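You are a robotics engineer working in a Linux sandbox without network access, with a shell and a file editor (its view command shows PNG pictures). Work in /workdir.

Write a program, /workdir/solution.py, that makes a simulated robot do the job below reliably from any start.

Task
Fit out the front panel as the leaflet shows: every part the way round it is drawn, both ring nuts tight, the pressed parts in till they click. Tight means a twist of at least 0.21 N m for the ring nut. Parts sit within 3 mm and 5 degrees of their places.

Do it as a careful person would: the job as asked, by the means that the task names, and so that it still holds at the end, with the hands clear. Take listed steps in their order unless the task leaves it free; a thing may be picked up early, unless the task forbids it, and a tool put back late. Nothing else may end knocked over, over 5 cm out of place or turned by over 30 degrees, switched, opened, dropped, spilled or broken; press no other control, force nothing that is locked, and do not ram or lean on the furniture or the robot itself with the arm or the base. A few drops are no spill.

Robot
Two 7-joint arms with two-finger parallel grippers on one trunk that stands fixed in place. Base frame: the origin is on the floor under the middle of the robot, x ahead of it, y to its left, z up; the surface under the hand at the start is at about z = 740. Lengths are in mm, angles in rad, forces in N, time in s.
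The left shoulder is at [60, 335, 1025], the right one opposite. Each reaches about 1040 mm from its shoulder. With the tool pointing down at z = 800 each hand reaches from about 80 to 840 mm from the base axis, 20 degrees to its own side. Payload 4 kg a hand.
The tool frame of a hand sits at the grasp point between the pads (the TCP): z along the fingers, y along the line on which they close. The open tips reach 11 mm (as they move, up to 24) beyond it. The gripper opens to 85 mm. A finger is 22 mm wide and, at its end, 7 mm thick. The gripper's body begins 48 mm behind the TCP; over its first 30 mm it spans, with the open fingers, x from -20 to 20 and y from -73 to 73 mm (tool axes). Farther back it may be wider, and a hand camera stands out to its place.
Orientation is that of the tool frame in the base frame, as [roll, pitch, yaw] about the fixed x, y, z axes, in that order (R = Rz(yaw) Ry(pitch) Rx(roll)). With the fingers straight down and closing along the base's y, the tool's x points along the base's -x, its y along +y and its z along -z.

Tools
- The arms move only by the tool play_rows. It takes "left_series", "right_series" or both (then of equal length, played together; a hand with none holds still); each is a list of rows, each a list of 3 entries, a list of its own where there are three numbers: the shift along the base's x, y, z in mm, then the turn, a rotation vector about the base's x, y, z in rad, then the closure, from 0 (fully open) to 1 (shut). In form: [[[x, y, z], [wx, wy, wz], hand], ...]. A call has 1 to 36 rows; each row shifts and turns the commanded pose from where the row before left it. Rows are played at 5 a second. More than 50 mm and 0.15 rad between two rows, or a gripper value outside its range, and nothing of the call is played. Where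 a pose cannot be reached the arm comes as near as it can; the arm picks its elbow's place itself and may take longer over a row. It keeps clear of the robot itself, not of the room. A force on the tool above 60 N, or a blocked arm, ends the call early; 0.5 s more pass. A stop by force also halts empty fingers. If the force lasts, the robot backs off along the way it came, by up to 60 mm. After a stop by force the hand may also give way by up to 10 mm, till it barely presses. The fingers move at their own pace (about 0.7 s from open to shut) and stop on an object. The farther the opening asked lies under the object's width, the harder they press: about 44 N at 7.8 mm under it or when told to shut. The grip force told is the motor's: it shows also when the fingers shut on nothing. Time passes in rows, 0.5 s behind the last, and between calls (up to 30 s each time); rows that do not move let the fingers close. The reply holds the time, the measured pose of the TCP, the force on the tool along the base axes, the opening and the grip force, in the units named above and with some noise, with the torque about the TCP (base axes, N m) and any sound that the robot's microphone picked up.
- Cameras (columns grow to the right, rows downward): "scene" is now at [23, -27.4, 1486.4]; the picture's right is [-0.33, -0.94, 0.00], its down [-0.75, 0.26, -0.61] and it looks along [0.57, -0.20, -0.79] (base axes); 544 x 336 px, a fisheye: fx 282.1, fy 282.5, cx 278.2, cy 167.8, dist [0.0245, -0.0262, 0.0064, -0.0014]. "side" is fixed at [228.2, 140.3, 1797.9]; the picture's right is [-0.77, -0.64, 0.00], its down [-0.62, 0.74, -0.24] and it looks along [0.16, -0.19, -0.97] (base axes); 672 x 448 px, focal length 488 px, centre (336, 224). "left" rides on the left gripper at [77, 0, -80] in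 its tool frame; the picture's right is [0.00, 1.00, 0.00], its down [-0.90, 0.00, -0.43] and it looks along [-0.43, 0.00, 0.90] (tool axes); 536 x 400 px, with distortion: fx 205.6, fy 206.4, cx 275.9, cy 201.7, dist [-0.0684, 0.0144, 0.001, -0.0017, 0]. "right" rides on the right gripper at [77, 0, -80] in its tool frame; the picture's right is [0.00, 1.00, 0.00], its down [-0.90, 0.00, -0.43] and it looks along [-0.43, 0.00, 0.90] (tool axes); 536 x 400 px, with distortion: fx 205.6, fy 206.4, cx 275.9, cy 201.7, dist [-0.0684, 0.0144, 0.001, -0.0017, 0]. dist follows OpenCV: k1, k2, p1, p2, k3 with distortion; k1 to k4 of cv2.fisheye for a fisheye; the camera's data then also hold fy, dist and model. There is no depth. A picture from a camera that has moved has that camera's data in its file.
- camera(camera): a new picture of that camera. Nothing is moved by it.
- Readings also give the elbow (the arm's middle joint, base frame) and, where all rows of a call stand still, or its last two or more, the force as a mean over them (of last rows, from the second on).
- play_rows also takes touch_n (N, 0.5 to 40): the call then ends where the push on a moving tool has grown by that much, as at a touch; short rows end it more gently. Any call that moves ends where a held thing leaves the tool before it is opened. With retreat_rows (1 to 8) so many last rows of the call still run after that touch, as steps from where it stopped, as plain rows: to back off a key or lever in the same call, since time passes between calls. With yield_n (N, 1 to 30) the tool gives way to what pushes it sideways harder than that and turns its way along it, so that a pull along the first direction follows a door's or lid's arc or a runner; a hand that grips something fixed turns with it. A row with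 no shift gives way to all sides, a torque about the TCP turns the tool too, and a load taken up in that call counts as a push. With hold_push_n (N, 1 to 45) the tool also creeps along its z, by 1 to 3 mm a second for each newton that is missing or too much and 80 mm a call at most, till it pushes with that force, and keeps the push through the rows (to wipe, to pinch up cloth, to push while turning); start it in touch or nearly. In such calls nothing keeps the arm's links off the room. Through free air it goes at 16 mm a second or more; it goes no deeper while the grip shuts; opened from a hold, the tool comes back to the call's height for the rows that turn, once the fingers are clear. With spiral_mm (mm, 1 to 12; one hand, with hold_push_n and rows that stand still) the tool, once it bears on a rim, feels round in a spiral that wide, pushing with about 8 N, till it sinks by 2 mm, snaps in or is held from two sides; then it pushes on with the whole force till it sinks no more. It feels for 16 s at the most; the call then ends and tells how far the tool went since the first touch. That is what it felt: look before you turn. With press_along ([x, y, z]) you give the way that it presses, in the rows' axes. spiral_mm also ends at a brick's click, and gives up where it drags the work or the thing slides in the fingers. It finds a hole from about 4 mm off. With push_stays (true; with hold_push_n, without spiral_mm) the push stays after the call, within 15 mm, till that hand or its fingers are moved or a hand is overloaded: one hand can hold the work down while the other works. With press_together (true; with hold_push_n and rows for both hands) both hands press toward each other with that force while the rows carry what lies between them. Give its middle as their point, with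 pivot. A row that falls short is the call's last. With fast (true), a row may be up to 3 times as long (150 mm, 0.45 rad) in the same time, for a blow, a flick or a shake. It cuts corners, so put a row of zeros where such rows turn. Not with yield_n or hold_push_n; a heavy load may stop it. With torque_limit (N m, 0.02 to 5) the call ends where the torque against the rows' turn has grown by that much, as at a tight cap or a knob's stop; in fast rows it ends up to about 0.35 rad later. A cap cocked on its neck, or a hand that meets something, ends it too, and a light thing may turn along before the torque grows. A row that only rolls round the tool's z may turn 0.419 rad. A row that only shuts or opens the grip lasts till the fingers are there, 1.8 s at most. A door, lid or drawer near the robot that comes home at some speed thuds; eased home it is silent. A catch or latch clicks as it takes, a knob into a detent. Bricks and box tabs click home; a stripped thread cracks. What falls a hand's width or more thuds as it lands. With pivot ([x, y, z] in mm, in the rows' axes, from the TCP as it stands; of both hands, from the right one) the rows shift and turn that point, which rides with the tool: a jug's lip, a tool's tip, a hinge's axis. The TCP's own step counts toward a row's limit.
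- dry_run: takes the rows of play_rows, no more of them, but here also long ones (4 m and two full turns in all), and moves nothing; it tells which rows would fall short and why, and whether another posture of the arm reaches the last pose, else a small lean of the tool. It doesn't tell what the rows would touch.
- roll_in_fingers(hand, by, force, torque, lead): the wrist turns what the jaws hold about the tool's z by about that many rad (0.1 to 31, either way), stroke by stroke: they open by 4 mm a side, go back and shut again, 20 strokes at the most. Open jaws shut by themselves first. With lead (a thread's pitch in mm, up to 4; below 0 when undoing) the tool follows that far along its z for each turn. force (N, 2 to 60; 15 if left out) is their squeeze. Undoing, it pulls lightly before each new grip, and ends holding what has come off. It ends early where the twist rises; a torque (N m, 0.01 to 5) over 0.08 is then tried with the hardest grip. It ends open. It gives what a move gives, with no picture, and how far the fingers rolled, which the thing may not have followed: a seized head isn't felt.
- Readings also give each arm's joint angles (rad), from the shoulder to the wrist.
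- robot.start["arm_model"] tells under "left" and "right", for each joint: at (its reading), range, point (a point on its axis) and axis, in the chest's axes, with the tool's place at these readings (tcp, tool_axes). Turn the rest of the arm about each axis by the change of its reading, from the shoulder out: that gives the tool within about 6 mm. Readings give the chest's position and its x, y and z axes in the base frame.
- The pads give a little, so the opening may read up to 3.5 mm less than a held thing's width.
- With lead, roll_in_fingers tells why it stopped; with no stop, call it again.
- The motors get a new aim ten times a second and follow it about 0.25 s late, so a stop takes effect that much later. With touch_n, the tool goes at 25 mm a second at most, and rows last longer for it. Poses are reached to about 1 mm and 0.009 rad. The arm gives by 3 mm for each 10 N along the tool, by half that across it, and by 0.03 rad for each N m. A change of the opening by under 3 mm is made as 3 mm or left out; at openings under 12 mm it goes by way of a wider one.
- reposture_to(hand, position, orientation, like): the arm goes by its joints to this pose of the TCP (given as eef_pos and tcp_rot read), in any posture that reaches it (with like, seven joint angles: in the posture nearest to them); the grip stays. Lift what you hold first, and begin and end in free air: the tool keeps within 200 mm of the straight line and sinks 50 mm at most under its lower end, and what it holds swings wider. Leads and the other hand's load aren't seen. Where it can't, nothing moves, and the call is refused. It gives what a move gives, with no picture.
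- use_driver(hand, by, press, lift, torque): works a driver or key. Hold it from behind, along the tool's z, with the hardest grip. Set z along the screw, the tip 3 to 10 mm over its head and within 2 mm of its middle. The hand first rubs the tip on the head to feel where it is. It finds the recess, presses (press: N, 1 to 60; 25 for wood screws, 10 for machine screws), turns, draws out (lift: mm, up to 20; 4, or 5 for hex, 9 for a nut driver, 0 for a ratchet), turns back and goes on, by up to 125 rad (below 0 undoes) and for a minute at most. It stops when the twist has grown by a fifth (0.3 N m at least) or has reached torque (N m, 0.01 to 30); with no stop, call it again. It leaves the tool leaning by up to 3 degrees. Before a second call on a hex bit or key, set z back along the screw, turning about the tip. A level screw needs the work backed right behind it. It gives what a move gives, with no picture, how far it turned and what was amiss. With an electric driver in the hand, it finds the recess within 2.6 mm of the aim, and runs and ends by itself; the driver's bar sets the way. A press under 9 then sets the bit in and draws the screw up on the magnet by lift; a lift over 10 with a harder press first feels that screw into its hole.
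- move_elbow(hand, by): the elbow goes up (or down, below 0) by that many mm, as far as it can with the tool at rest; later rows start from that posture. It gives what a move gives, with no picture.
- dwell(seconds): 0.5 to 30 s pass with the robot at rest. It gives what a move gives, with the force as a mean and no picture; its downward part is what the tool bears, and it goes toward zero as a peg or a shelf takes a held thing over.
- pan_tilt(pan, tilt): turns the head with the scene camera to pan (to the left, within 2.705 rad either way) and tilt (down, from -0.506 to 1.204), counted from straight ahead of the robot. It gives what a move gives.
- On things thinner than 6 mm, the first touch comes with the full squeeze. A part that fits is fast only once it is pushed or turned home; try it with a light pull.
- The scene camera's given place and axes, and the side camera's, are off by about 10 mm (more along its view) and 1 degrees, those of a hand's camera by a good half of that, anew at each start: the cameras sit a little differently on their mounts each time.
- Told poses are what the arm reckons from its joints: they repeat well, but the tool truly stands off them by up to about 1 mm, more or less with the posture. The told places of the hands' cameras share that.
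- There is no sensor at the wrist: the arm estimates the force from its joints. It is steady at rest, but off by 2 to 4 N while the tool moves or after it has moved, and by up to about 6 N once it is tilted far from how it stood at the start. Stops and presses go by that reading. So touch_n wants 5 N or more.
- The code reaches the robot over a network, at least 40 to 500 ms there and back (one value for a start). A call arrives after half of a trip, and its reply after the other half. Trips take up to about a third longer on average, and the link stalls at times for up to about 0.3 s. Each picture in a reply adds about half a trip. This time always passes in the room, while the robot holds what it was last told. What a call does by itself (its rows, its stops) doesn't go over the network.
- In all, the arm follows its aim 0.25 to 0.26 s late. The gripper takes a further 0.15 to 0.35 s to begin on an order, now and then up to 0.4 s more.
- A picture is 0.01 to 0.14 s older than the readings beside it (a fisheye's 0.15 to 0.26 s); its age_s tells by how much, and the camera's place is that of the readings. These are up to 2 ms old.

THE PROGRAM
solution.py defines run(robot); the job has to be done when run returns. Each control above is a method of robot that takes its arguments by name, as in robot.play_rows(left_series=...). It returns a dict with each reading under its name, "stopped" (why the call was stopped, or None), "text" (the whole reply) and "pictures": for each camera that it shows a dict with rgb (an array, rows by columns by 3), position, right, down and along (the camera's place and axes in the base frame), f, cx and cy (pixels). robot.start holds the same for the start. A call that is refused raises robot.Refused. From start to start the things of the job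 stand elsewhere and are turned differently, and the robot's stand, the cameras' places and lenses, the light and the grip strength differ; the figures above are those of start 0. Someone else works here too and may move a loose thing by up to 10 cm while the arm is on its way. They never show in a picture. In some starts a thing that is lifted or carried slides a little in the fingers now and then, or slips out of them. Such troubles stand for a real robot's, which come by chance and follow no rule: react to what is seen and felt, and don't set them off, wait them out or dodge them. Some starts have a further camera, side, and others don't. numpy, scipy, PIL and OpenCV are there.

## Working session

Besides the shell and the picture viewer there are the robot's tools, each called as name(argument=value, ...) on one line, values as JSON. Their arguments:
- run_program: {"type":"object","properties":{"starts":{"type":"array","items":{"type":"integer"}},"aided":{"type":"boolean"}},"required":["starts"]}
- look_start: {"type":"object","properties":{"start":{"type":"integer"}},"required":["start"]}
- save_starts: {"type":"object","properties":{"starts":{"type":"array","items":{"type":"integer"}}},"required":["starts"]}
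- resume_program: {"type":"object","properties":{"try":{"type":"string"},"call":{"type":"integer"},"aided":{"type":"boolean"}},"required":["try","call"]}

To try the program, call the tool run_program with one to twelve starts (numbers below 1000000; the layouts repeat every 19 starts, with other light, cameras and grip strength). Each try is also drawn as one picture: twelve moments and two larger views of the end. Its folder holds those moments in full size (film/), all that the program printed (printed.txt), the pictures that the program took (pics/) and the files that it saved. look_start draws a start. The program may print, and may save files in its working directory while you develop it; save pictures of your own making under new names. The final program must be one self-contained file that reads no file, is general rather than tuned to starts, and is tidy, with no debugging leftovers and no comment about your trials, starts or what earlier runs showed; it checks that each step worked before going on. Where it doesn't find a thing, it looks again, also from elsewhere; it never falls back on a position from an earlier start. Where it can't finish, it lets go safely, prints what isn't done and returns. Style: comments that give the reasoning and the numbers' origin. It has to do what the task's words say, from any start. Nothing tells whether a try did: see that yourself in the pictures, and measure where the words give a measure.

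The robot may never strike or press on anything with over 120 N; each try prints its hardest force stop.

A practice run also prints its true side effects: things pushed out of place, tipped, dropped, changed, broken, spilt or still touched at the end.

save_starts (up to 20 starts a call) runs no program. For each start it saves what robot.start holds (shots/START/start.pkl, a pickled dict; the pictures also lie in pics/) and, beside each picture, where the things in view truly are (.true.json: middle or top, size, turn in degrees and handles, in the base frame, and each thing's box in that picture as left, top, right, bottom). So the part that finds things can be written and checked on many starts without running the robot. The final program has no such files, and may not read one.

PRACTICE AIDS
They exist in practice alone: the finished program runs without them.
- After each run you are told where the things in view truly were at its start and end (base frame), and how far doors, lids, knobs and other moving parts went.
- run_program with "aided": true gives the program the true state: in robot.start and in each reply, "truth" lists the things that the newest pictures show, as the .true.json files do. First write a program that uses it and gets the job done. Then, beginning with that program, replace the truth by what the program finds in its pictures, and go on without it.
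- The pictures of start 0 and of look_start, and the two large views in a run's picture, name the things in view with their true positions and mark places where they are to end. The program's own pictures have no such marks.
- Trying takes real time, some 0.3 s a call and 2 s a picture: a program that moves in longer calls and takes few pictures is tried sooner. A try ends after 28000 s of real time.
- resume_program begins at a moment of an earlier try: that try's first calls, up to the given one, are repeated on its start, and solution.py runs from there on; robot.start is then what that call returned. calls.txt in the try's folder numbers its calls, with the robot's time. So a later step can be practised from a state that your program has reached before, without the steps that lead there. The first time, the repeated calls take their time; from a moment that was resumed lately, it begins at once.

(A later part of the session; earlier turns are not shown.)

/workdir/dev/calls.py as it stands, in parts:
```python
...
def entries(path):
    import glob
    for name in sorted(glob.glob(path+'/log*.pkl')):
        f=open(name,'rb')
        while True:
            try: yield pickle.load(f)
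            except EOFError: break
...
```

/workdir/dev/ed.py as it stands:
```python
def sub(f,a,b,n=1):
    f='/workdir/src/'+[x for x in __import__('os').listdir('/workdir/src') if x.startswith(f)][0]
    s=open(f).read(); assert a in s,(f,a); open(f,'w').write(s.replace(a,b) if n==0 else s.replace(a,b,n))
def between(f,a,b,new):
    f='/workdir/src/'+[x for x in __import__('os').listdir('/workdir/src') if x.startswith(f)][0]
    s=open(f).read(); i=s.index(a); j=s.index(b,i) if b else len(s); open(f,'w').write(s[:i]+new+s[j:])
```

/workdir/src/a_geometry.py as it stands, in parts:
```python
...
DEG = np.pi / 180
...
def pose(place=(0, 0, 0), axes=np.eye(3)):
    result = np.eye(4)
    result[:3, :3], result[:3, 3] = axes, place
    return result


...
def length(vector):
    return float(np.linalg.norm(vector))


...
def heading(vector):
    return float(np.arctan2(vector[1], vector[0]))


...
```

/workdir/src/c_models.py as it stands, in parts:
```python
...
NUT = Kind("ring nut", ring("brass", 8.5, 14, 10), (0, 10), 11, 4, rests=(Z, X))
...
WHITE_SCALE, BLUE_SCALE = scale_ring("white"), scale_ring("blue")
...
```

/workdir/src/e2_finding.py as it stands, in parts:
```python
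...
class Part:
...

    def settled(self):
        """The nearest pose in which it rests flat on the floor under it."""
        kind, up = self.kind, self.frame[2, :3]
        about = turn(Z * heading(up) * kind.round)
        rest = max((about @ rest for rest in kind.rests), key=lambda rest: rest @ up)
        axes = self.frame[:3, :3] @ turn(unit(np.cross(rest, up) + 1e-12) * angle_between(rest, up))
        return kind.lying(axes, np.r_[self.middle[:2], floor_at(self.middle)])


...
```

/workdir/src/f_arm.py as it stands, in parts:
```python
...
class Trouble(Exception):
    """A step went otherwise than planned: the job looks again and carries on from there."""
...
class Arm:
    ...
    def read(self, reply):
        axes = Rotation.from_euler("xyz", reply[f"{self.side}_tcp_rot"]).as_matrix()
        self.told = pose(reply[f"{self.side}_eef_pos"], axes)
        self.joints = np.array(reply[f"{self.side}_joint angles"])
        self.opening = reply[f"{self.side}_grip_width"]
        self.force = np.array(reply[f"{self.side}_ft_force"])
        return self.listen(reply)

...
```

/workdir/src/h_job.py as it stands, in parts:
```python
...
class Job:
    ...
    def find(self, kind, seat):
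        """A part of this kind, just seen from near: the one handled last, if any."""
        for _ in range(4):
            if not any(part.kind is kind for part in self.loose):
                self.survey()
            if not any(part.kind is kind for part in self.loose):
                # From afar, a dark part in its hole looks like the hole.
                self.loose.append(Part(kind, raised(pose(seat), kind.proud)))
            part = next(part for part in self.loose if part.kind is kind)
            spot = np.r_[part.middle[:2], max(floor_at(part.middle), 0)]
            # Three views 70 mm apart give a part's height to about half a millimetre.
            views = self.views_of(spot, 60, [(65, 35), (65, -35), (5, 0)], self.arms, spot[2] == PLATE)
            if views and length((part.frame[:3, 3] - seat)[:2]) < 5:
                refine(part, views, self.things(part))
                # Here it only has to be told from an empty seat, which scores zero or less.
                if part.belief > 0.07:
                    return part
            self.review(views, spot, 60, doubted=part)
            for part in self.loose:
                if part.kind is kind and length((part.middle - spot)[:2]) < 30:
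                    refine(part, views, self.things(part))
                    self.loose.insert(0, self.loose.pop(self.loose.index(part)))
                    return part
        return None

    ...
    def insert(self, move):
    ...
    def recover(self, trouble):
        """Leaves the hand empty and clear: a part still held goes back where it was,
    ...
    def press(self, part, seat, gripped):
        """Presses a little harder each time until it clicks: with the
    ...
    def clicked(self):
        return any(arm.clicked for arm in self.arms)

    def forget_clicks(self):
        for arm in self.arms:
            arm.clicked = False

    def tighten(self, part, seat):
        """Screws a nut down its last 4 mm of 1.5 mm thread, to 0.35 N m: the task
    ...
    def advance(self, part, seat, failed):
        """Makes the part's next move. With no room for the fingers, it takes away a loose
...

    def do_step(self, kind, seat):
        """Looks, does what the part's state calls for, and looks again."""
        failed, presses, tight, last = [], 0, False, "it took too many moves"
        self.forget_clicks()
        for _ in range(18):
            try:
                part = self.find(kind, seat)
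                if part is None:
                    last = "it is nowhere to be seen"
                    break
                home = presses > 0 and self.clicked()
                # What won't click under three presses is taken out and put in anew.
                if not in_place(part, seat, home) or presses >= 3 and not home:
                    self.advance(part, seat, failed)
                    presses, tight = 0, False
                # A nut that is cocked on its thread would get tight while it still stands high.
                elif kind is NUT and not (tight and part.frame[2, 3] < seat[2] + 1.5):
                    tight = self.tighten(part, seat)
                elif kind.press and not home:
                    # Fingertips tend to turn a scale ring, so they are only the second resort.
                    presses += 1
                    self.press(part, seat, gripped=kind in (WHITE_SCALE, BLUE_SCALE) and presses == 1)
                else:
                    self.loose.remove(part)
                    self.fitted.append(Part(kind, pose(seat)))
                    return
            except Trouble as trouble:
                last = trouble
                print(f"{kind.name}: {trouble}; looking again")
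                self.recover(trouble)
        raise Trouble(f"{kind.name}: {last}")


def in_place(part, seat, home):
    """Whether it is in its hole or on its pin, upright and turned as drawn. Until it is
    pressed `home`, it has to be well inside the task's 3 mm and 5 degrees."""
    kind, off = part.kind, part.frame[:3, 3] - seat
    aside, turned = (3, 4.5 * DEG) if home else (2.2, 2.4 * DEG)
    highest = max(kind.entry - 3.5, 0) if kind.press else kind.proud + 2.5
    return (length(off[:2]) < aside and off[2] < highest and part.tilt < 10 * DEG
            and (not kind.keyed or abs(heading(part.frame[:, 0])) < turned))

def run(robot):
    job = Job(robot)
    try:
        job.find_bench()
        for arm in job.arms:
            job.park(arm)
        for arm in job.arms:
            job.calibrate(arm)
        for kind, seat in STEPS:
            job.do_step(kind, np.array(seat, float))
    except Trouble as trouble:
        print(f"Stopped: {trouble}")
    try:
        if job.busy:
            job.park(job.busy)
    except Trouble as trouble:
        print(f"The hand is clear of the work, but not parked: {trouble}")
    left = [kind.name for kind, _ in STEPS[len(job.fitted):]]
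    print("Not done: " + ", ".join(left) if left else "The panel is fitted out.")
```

```bash
cd /workdir && export OMP_NUM_THREADS=1 && head -32 runs/020_start49/trace.txt | cut -c1-170; python - <<'EOF'
import sys,numpy as np; sys.path.insert(0,'dev')
from calls import entries
n=0;on=0
for name,k,r in entries('runs/020_start49'):
    if name in('note','start','refused'): continue
    n+=1
    t={x['name']:x for x in r.get('truth') or []}
    if 150<n<200 and name!='camera':
        s='left' if 'left_series' in k or k.get('hand')=='left' else 'right'
        print(n,name[:4],s[0],np.round(r[s+'_eef_pos'],1),np.round(r[s+'_ft_force'],1),r[s+'_grip_width'],[(t[q]['centre'],t[q]['yaw'],t[q]['tilt']) for q in('white scale ring','vent louvre') if q in t],(r['stopped'] or '')[:50],r.get('heard'))
EOF
```

```text
[1668    3 c31] cal left [498.   -9.  754.5] yaw 0.02 [ 2.6 -4.   9. ] [ 2.2  4.4 11.4]
[1726    6 c58] cal right [497.5  -9.2 755.1] yaw 0.02 [ 0.   3.6 -7. ] [14.3  0.1  2. ]
[1779  123 c96] survey 4 missing [] extra []
[1832  130 c105] see white scale ring at [  85.4 -144.6    0.1] tilt 0 yaw 0.1 b 0.76 TRUE d[0.4 0.4 0.1] tilt 0 yaw 0.0
[1832  132 c105]   fit r  o42 0/25>0/25 drop 0.0 cost 0.47 
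[1861  132 c115]   picked: refit [-0.6 -0.5  0. ] w 29.6/32.0
[1862  132 c118]   held d [-1.  -0.  -0.1] turn [ 0.  -0.3 -2.5] reg [-0.  -0.1 -0.1]  TRUE d[-0.9 -1.1 -0.3] tilt 0 yaw 3.0
[1871  132 c122]   let go at [-0.1 -0.2  1.3] F [-1.2 -0.5  5.9]
[1882  136 c133] see white scale ring at [40.3 41.9 29.8] tilt 0 yaw 0.5 b 0.41 TRUE d[-0.7 -0.1  0.8] tilt 0 yaw 0.0
white scale ring: it did not click; looking again
[1917  140 c157] see white scale ring at [40.  42.3 29.8] tilt 0 yaw 2.1 b 0.40 TRUE d[0.  0.3 0.8] tilt 0 yaw 2.0
[1949  140 c175]   pressed 5:32.9 10:32.8 15:32.8 20:32.7 25:32.7 30:32.6 35:32.4 1:33.1 5:37.2 10:37.1 15:37.1 20:37.0 25:36.9 30:36.9 35:36.7 40:36.0* 1:37.9
[1955  143 c182] see white scale ring at [40.  42.  28.1] tilt 0 yaw 2.0 b 0.41 TRUE d[-0.  -0.   0.1] tilt 0 yaw 2.0
FORCED reject
[1955  146 c182]   fit r  o42 0/11>0/9 drop 0.0 cost 1.45 
[1973  146 c190]   picked: refit [-0.4 -0.1  0. ] w 31.5/32.0
[1973  147 c191]   held d [0.6 0.1 0.1] turn [-0.7  3.7  0.2] reg [0. 0. 0.]  TRUE d[ 2.6  0.1 -0.2] tilt 11 yaw 2.0
[1994  147 c196]   spiral [ 0.2 11.  -0.8] None
[1994  147 c196]   let go at [ 3.8 11.4  7. ] F [-3.4 -3.5  6.4]
[2041  296 c212] see white scale ring at [102.4  72.5  16. ] tilt 90 yaw -15.9 b 0.28 TRUE d[ 60.4  34.5 -25. ] tilt 6 yaw -1.0
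white scale ring: no grip reaches it; looking again
[2078  329 c220] see white scale ring at [99.1 74.  16.1] tilt 90 yaw -4.1 b 0.30 TRUE d[ 57.1  36.  -24.9] tilt 6 yaw -1.0
white scale ring: no grip reaches it; looking again
[2115  368 c228] see white scale ring at [100.2  74.1  23. ] tilt 90 yaw 176.7 b 0.29 TRUE d[ 58.2  36.1 -18. ] tilt 6 yaw -1.0
[2115  373 c228]   drag left [96.2 74.1 63.1] [30.  0.  0.]
white scale ring: the fingertips did not land on the part; looking again
[2187  411 c250] see white scale ring at [102.1  74.1  16. ] tilt 90 yaw -3.4 b 0.32 TRUE d[ 60.1  36.1 -25. ] tilt 6 yaw -1.0
white scale ring: no grip reaches it; looking again
[2226  470 c261] see white scale ring at [103.2  72.   16. ] tilt 90 yaw 169.0 b 0.24 TRUE d[ 61.2  34.  -25. ] tilt 6 yaw -1.0
white scale ring: no grip reaches it; looking again
[2265  504 c272] see white scale ring at [100.2  71.7  15.9] tilt 90 yaw -4.7 b 0.27 TRUE d[ 58.2  33.7 -25.1] tilt 6 yaw -1.0
white scale ring: no grip reaches it; looking again
151 play r [472.8  67.7 843.5] [ 0.8 -0.3  0.7] 40.3 [([539.0, 33.0, 788.0], -88.0, 0), ([489.0, -9.0, 787.0], -90.0, 0)]  None
152 play r [473.   67.8 843.6] [ 0.9 -0.4  0.7] 85.1 [([539.0, 33.0, 788.0], -88.0, 0), ([489.0, -9.0, 787.0], -90.0, 0)]  None
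154 play r [472.5  -1.7 843.5] [-1.3  0.9  2. ] 85.1 [([539.0, 33.0, 788.0], -88.0, 0), ([489.0, -9.0, 787.0], -90.0, 0)]  None
156 play r [532.9  32.6 842.5] [-1.8 -0.2  1.9] 85.1 [([539.0, 33.0, 788.0], -88.0, 0), ([489.0, -9.0, 787.0], -90.0, 0)]  None
158 play r [538.3  33.6 862. ] [-1.9  1.1  1. ] 85.1 [([539.0, 33.0, 788.0], -88.0, 0), ([489.0, -9.0, 787.0], -90.0, 0)]  None
160 play r [538.3  33.4 861.9] [-0.9  0.8  0.8] 14.4 [([539.0, 33.0, 788.0], -88.0, 0), ([489.0, -9.0, 787.0], -90.0, 0)]  None
161 play r [538.8  33.4 831.6] [-0.5  1.   2.8] 14.4 [([539.0, 33.0, 788.0], -88.0, 0), ([489.0, -9.0, 787.0], -90.0, 0)]  None
162 play r [537.3  33.  824.7] [-0.7  1.2  2.8] 14.4 [([539.0, 33.0, 788.0], -88.0, 0), ([489.0, -9.0, 787.0], -90.0, 0)]  None
163 play r [537.5  33.2 817. ] [-1.1  0.   3.9] 14.4 [([539.0, 33.0, 788.0], -88.0, 0), ([489.0, -9.0, 787.0], -90.0, 0)] stopped in row 19 (right hand): the force on the t None
164 play r [537.6  33.2 817. ] [-1.1  0.   5.1] 14.4 [([539.0, 33.0, 788.0], -88.0, 0), ([489.0, -9.0, 787.0], -90.0, 0)]  None
165 play r [537.6  33.3 816.9] [-2.5 -1.3 10. ] 14.4 [([539.0, 33.0, 788.0], -88.0, 0), ([489.0, -9.0, 787.0], -90.0, 0)]  None
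166 play r [537.7  33.2 816.9] [-4.2 -1.8 15.7] 14.4 [([539.0, 33.0, 788.0], -88.0, 0), ([489.0, -9.0, 787.0], -90.0, 0)]  None
167 play r [537.6  33.3 816.8] [-4.1 -2.7 20. ] 14.8 [([539.0, 33.0, 788.0], -88.0, 0), ([489.0, -9.0, 787.0], -90.0, 0)]  None
168 play r [537.6  33.3 816.7] [-5.8 -3.  25.8] 14.8 [([539.0, 33.0, 788.0], -88.0, 0), ([489.0, -9.0, 787.0], -90.0, 0)]  None
169 play r [537.5  33.3 816.7] [-5.5 -3.8 29.9] 14.8 [([539.0, 33.0, 788.0], -88.0, 0), ([489.0, -9.0, 787.0], -90.0, 0)]  None
170 play r [537.4  33.2 816.5] [-5.2 -3.4 34.9] 15.2 [([539.0, 33.0, 788.0], -88.0, 1), ([489.0, -9.0, 787.0], -90.0, 0)]  None
171 play r [537.4  33.  815.8] [-6.  -3.8 39.6] 15.2 [([539.0, 33.0, 787.0], -88.0, 0), ([489.0, -9.0, 787.0], -90.0, 0)]  snap
172 play r [537.7  32.5 817.7] [-1.  -0.3  1.9] 14.4 [([539.0, 33.0, 787.0], -88.0, 0), ([489.0, -9.0, 787.0], -90.0, 0)]  None
173 play r [537.7  32.7 818.8] [-0.7  0.2  1.6] 14.4 [([539.0, 33.0, 787.0], -88.0, 0), ([489.0, -9.0, 787.0], -90.0, 0)]  None
174 play r [537.7  32.6 818.8] [-0.8  0.2  1.3] 22.4 [([539.0, 33.0, 787.0], -88.0, 0), ([489.0, -9.0, 787.0], -90.0, 0)]  None
175 play r [538.3  32.4 875. ] [-0.1  0.2 -0.6] 22.4 [([539.0, 33.0, 787.0], -88.0, 0), ([489.0, -9.0, 787.0], -90.0, 0)]  None
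176 play r [472.4  68.3 842.8] [-1.  -0.2  2.4] 22.4 [([539.0, 33.0, 787.0], -88.0, 0), ([489.0, -9.0, 787.0], -90.0, 0)]  None
177 play r [472.4  68.6 842.7] [-0.9  0.2  1. ] 85.1 [([539.0, 33.0, 787.0], -88.0, 0), ([489.0, -9.0, 787.0], -90.0, 0)]  None
179 play r [472.4  -1.9 843.5] [-0.7  0.   2.3] 85.1 [([539.0, 33.0, 787.0], -88.0, 0), ([489.0, -9.0, 787.0], -90.0, 0)]  None
181 play r [532.2  34.2 842.8] [-1.9 -0.2  1.4] 85.1 [([539.0, 33.0, 787.0], -88.0, 0), ([489.0, -9.0, 787.0], -90.0, 0)]  None
183 repo r [543.9  34.5 851. ] [-2.5  0.7  1.8] 85.1 [([539.0, 33.0, 787.0], -88.0, 0), ([489.0, -9.0, 787.0], -90.0, 0)]  None
184 play r [543.4  33.7 850.7] [-1.6 -0.4  1.8] 42.6 [([539.0, 33.0, 787.0], -88.0, 0), ([489.0, -9.0, 787.0], -90.0, 0)]  None
186 play r [543.6  33.7 824.4] [-2.1  0.3  2.8] 42.6 [([539.0, 33.0, 787.0], -88.0, 0), ([489.0, -9.0, 787.0], -90.0, 0)]  None
187 play r [543.9  33.9 816.7] [-0.1 -0.4  3.4] 42.6 [([539.0, 33.0, 787.0], -88.0, 0), ([489.0, -9.0, 787.0], -90.0, 0)]  None
188 play r [543.4  34.2 810.7] [-0.8  0.   3.9] 42.6 [([539.0, 33.0, 787.0], -88.0, 0), ([489.0, -9.0, 787.0], -90.0, 0)]  None
189 play r [543.2  34.1 810.4] [-0.5 -2.9  3. ] 31.5 [([539.0, 33.0, 787.0], -88.0, 0), ([489.0, -9.0, 787.0], -90.0, 0)]  None
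190 play r [543.3  34.  840.2] [-1.  -1.5 -2.9] 31.5 [([539.0, 33.0, 817.0], -88.0, 11), ([490.0, -9.0, 807.0], -90.0, 11)]  None
192 play r [545.4  35.1 837.8] [ 1.1 -0.1 -2.6] 31.2 [([540.0, 34.0, 814.0], -91.0, 9), ([489.0, -5.0, 805.0], -93.0, 10)]  None
193 play r [545.4  34.8 834.8] [ 3.   1.9 -0.5] 31.2 [([540.0, 33.0, 812.0], -91.0, 9), ([488.0, -6.0, 804.0], -92.0, 9)]  None
194 play r [545.7  34.2 832.8] [5.6 3.4 1.4] 31.2 [([540.0, 33.0, 810.0], -91.0, 8), ([489.0, -7.0, 802.0], -93.0, 8)]  None
195 play r [547.5  34.1 817.9] [-1.  -0.2 -1.2] 31.2 [([542.0, 33.0, 795.0], -90.0, 3), ([490.0, -7.0, 792.0], -92.0, 3)] stopped in row 16 (right hand): the force on the t None
196 play r [547.7  45.1 817.1] [-3.4 -3.5  6.4] 31.2 [([542.0, 44.0, 794.0], -92.0, 3), ([489.0, 5.0, 792.0], -93.0, 3)]  None
197 play r [547.7  45.  817.7] [-1.6  0.9  3.2] 36.9 [([541.0, 43.0, 796.0], -91.0, 6), ([489.0, 5.0, 789.0], -93.0, 6)]  None
198 play r [546.8  45.6 847.5] [-1.  -0.6  0.7] 36.9 [([541.0, 43.0, 796.0], -91.0, 6), ([489.0, 5.0, 789.0], -93.0, 6)]  None
199 repo r [472.3  67.7 842.8] [-0.2  0.8  2.5] 36.9 [([541.0, 43.0, 796.0], -91.0, 6), ([489.0, 5.0, 789.0], -93.0, 6)]  None
```

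```bash
cd /workdir && export OMP_NUM_THREADS=1 && cat > dev/t35.py <<'EOF'
import sys,glob,numpy as np; sys.path.insert(0,'dev')
from calls import entries
from collections import Counter
C=Counter()
for run in sys.argv[1:]:
    n=0
    for name,k,r in entries(run):
        if name in('note','start','refused'): continue
        n+=1
        if r.get('heard'):
            key=(str(r['heard']),name,'spiral' if 'spiral_mm' in k else 'push' if 'hold_push_n' in k else 'feel' if 'touch_n' in k else '')
            C[key]+=1
            if key[2]!='push' and 'thud' not in key[0]: print(run[-7:],n,key)
print(C)
EOF
timeout 550 python dev/t35.py runs/016_start* runs/018_start* runs/019_start*
```

```text
start23 801 ('snap', 'play_rows', '')
start30 682 ('snap', 'play_rows', '')
start36 762 ('snap', 'play_rows', '')
Counter({('snap', 'play_rows', 'push'): 239, ('snap', 'play_rows', ''): 3})
```

```bash
cd /workdir && export OMP_NUM_THREADS=1 && cat > /tmp/e.py <<'EOF'
exec(open('/workdir/dev/ed.py').read())
between('h_','    def do_step(','def run(robot)','''    def do_step(self, kind, seat):
        """Looks, does what the part's state calls for, and looks again."""
        failed, presses, tight, last = [], 0, False, "it took too many moves"
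        self.forget_clicks()
        for _ in range(18):
            try:
                part = self.find(kind, seat)
                if part is None:
                    last = "it is nowhere to be seen"
                    break
                # The plate lies loose in its jig, so a part that is fast must never be pulled.
                # One that won't click under three presses is taken out and put in anew.
                fast = (tight or self.clicked()) and part.near(seat, 5)
                if not fast and (presses == 3 or not in_place(part, seat)):
                    presses, tight = 0, False
                    self.advance(part, seat, failed)
                # A nut that is cocked on its thread would get tight while it still stands high.
                elif kind is NUT and not (tight and part.frame[2, 3] < seat[2] + 1.5):
                    tight = self.tighten(part, seat)
                else:
                    if kind.press:
                        # Fingertips tend to turn a scale ring, so they are only the second resort.
                        presses += 1
                        self.press(part, seat, gripped=kind in (WHITE_SCALE, BLUE_SCALE) and presses == 1)
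                    self.loose.remove(part)
                    self.fitted.append(Part(kind, pose(seat)))
                    return
            except Trouble as trouble:
                last = trouble
                print(f"{kind.name}: {trouble}; looking again")
                self.recover(trouble)
        raise Trouble(f"{kind.name}: {last}")


def in_place(part, seat):
    """Whether it is in its hole or on its pin, upright and turned as drawn, well
    inside the task's 3 mm and 5 degrees; pressing takes it the rest of the way."""
    kind = part.kind
    highest = max(kind.entry - 3.5, 0) if kind.press else kind.proud + 2.5
    return (part.near(seat, 2.2) and part.frame[2, 3] < seat[2] + highest and part.tilt < 10 * DEG
            and (not kind.keyed or abs(heading(part.frame[:, 0])) < 2.4 * DEG))


''')
sub('h_','if views and length((part.frame[:3, 3] - seat)[:2]) < 5:','if views and part.near(seat, 5):')
sub('e2','''    def settled(self):''','''    def near(self, place, within):
        """Whether its foot is within so many mm of a place, as seen from above."""
        return length((self.frame[:3, 3] - place)[:2]) < within

    def settled(self):''')
EOF
python /tmp/e.py; cat src/a_geometry.py src/d_views.py
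```

```text
import contextlib
import copy
import functools
import itertools
from collections import Counter

import cv2
import numpy as np
from scipy.ndimage import gaussian_filter1d, map_coordinates
from scipy.optimize import least_squares
from scipy.spatial.transform import Rotation

# --------------------------------------------------------------------------
# Frames. Poses are 4 x 4 matrices in mm. Planning is done in the bench frame:
# origin on the board under the plate's middle, x toward the leaflet, z up.
# --------------------------------------------------------------------------
X, Y, Z = np.eye(3)
DEG = np.pi / 180


def turn(vector):
    return cv2.Rodrigues(np.array(vector, float))[0]


def turn_of(matrix):
    return Rotation.from_matrix(matrix[:3, :3]).as_rotvec()


def pose(place=(0, 0, 0), axes=np.eye(3)):
    result = np.eye(4)
    result[:3, :3], result[:3, 3] = axes, place
    return result


def spun(vector):
    return pose(axes=turn(vector))


def inverse(frame):
    return pose(-frame[:3, 3] @ frame[:3, :3], frame[:3, :3].T)


def apply(frame, points):
    return np.asarray(points, float) @ frame[:3, :3].T + frame[:3, 3]


def nudged(frame, step, about):
    """The frame shifted by step[:3] and turned by step[3:] about a point."""
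    return pose(about + step[:3]) @ spun(step[3:]) @ pose(-about) @ frame


def raised(frame, height):
    return pose(Z * height) @ frame


def length(vector):
    return float(np.linalg.norm(vector))


def unit(vector):
    return vector / np.linalg.norm(vector, axis=-1, keepdims=True)


def angle_between(a, b):
    return float(np.arccos(np.clip(unit(a) @ unit(b), -1, 1)))


def wrapped(angle):
    return (angle + np.pi) % (2 * np.pi) - np.pi


def heading(vector):
    return float(np.arctan2(vector[1], vector[0]))


def corners(low, high):
    return np.array(list(itertools.product(*zip(low, high))), float)


def blurred(image, sigma):
    return cv2.GaussianBlur(image, (0, 0), sigma, borderType=cv2.BORDER_REPLICATE)


# --------------------------------------------------------------------------
# Pictures, and placing the cameras by the plate.
# --------------------------------------------------------------------------
FIXED = fixed_things()
GROUND = [PAINT[name] for name in ("board", "table", "plate")]


def camera_pose(picture):
    axes = np.array([picture["right"], picture["down"], picture["along"]]).T
    return pose(picture["position"], Rotation.from_matrix(axes).as_matrix())


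def tones(rgb):
    """Log brightness, red over green and yellow over blue. Black is grainy and
    white may be burnt out, so both ends are cut off."""
    r, g, b = np.moveaxis(np.log(np.clip(rgb, 35, 240) + 20), -1, 0)
    return np.stack([(r + g + b) / 3, r - g, (r + g) / 2 - b], -1)


def mismatch(seen, drawn, hollow=False):
    """0 where tones agree, 1 where they don't. Shadows darken more than light
    brightens, and a hollow may be as dark as it likes."""
    light, red, yellow = np.moveaxis(seen - drawn, -1, 0)
    light = np.maximum(light - 0.12, 0) / 0.2 + np.maximum(-light - 0.25, 0) / 0.35 * (1 - hollow)
    # Sheen pales strong colours.
    leeway = 0.17 + 0.27 * np.hypot(drawn[..., 1], drawn[..., 2])
    return 1 - np.exp(-light ** 2 - (red ** 2 + yellow ** 2) / leeway ** 2)


class View:
    """A picture, its camera's pose in the bench frame, and the hand that shows in it."""

    def __init__(self, picture, frame, hand=()):
        self.picture, self.frame, self.hand = picture, frame, list(hand)
        self.rgb = picture["rgb"].astype(np.float32)
        self.focal = np.array([picture["f"], picture.get("fy", picture["f"])])
        self.centre = np.array([picture["cx"], picture["cy"]])
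        self.dist = np.array(picture.get("dist", np.zeros(5)), float)

    @property
    def eye(self):
        return self.frame[:3, 3]

    def pixels(self, points):
        local = apply(inverse(self.frame), points)
        x, y = np.moveaxis(local[..., :2] / np.maximum(local[..., 2:], 1e-3), -1, 0)
        square = x * x + y * y + 1e-12
        if self.picture.get("model") == "fisheye":
            angle = np.arctan(np.sqrt(square))
            gain = angle * np.polyval([*self.dist[::-1], 1], angle ** 2) / np.sqrt(square)
            flat = x * gain, y * gain
        else:
            k1, k2, p1, p2, k3 = self.dist
            gain = np.polyval([k3, k2, k1, 1], square)
            flat = (x * gain + 2 * p1 * x * y + p2 * (square + 2 * x * x),
                    y * gain + 2 * p2 * x * y + p1 * (square + 2 * y * y))
        return np.clip(np.stack(flat, -1) * self.focal + self.centre, -99, 9999)

    def within(self, pixels, border=2):
        return ((pixels >= border) & (pixels < np.array(self.rgb.shape[1::-1]) - border)).all(-1)

    def draw(self, points, things):
        return Drawing(self.eye, unit(points - self.eye), things + self.hand)

    def balance(self, things):
        """Takes out exposure, cast and broad shade, so that the bench has its drawn colours."""
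        height, width = self.rgb.shape[:2]
        small = cv2.resize(self.rgb, (width // 4, height // 4), interpolation=cv2.INTER_AREA)
        grid = np.mgrid[:height // 4, :width // 4][::-1].reshape(2, -1).T * 4 + 1.5
        matrix = np.vstack([np.c_[np.diag(self.focal), self.centre], Z])
        flat = cv2.undistortPoints(grid[:, None], matrix, self.dist)[:, 0]
        rays = unit(np.c_[flat, np.ones(len(flat))]) @ self.frame[:3, :3].T
        drawing = Drawing(self.eye, rays.reshape(small.shape), things + self.hand)
        ground = (np.isin(drawing.paint, GROUND) & (drawing.up > 0.9)).reshape(small.shape[:2])
        if ground.sum() < 50:
            return
        ratio = np.log(small + 1) - np.log(drawing.colours() + 1)
        gain = overall = np.median(ratio[ground], axis=0)
        for _ in range(2):
            weight = ground * (1 - mismatch(tones(small / np.exp(gain)), tones(drawing.colours())))
            weight = np.repeat(weight[..., None], 3, 2)
            gain = (blurred(ratio * weight, 6) + 0.01 * overall) / (blurred(weight, 6) + 0.01)
        self.rgb = self.rgb / cv2.resize(np.exp(gain).astype(np.float32), (width, height))


def grid(centre, half, step, axes=(X, Y)):
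    """Points `step` apart, out to `half` either way along two axes."""
    rows, columns = np.broadcast_to(np.ceil(np.divide(half, step)).astype(int), 2)
    cells = np.moveaxis(np.mgrid[-rows:rows + 1, -columns:columns + 1], 0, -1)
    return centre + cells * step @ np.array(axes)


class Patch:
    """What a view shows at a grid of points, and what is known to be there."""

    def __init__(self, view, points, things):
        pixels = view.pixels(points).astype(np.float32)
        self.seen = cv2.remap(view.rgb, pixels, None, cv2.INTER_CUBIC)
        self.inside = view.within(pixels)
        self.behind = view.draw(points, things)

    def strangeness(self):
        return mismatch(tones(self.seen), tones(self.behind.colours()), self.behind.painted("shade"))


def match_bench(view, reach, yaws=(0,)):
    """Slides the drawn bench over a view. Gives the agreement, and where the
    plate's middle seems to be and how it is turned."""
    half, step = np.array([130, 90]) + reach * np.array([0.5, 1.5]), reach / 40

    def features(rgb, known):
        values = tones(rgb) * np.float32([0.25, 1, 1])
        return blurred((values - np.median(values[known], axis=0)) * known[..., None], 1.5)

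    points, found = grid(Z * PLATE, half + reach, step), []
    wide = Patch(view, points, [])
    seen = features(wide.seen, wide.inside & (wide.behind.depth.reshape(wide.inside.shape) == FAR))
    for yaw in yaws:
        drawing = Drawing(view.eye, unit(grid(Z * PLATE, half, step) - view.eye),
                          [(shape, spun(Z * yaw) @ frame) for shape, frame in FIXED])
        drawn = features(drawing.colours(), drawing.known())
        scores = cv2.matchTemplate(seen, drawn, cv2.TM_CCOEFF_NORMED)
        best = np.add(np.unravel_index(scores.argmax(), scores.shape), np.array(drawing.size) // 2)
        found.append((scores.max(), points[tuple(best)], yaw))
    return max(found, key=lambda entry: entry[0])


def plate_edges():
    """Points 3 mm apart on the plate's edges, and the way off the plate at each."""
    points, normals = [], []
    for sign, (x, y, *half) in ((1, (0, 0, 110, 70)), (-1, LOUVRE_WINDOW),
                                (-1, METER_WINDOW), (-1, SWITCH_WINDOW)):
        for (a, across), (b, along) in itertools.permutations(zip(half, (X, Y))):
            for side, offset in itertools.product((1, -1), np.arange(3 - b, b - 2, 3)):
                points.append((x, y, PLATE) + across * side * a + along * offset)
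                normals.append(across * side * sign)
    return np.array(points), np.array(normals)


def find_edges(view, things, reach):
    """The plate's edge points that a view shows: each with the pixel at which
    the edge is seen, at most `reach` pixels off, and its normal there."""
    points, normals = plate_edges()
    clear = view.within(view.pixels(points), reach + 4)
    for offset in (-4, -1, 2.5, 5):
        painted = view.draw(points + normals * offset, things).painted
        clear &= painted("plate") if offset < 0 else painted("board") | painted("shade")
    points, normals = points[clear], normals[clear]
    pixels = view.pixels(points)
    along = unit(view.pixels(points + np.cross(normals, Z)) - pixels)
    across = along[:, ::-1] * (1, -1)
    across *= np.sign((across * (view.pixels(points + normals) - pixels)).sum(1))[:, None]
    # The plate is bluer than the board, lit or shaded.
    grey = view.rgb @ np.float32([-0.3, 0, 1])
    steps = np.arange(-reach - 2, reach + 2.1, 0.25)
    lines = pixels[:, None] + across[:, None] * steps[:, None]
    profile = sum(map_coordinates(grey, (lines + along[:, None] * side).T[::-1], order=1).T
                  for side in (-1.5, -0.5, 0.5, 1.5))
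    fall = -gaussian_filter1d(profile, 3, axis=1, order=1)
    rows, peak = np.arange(len(points)), fall[:, 8:-8].argmax(1) + 8
    before, at, after = (fall[rows, peak + shift] for shift in (-1, 0, 1))
    offset = steps[peak] + 0.125 * (before - after) / (before - 2 * at + after - 1e-9)
    good = (at > 0.015 * profile[rows, peak - 8]) & (abs(offset) < reach)
    return points[good], (pixels + across * offset[:, None])[good], across[good]


def fit_to_plate(views, things, place, start, spread, reaches):
    """Finds the values, near zero by `spread`, for which place(values) puts the
    cameras so that the plate's edges are where the views show them. Also gives
    the number of edge points that then agree to a pixel."""
    values = start
    for reach in reaches:
        place(values)
        edges = [find_edges(view, things, reach) for view in views]

        def errors(trial):
            place(trial)
            off = np.concatenate([((view.pixels(points) - pixels) * across).sum(1)
                                  for view, (points, pixels, across) in zip(views, edges)])
            return np.r_[off / (1 + (off * 4 / reach) ** 2) ** 0.25, trial / spread]

        result = least_squares(errors, values, x_scale=spread, max_nfev=15)
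        values = result.x
    place(values)
    return values, int((abs(result.fun[:-len(values)]) < 0.7).sum())
```

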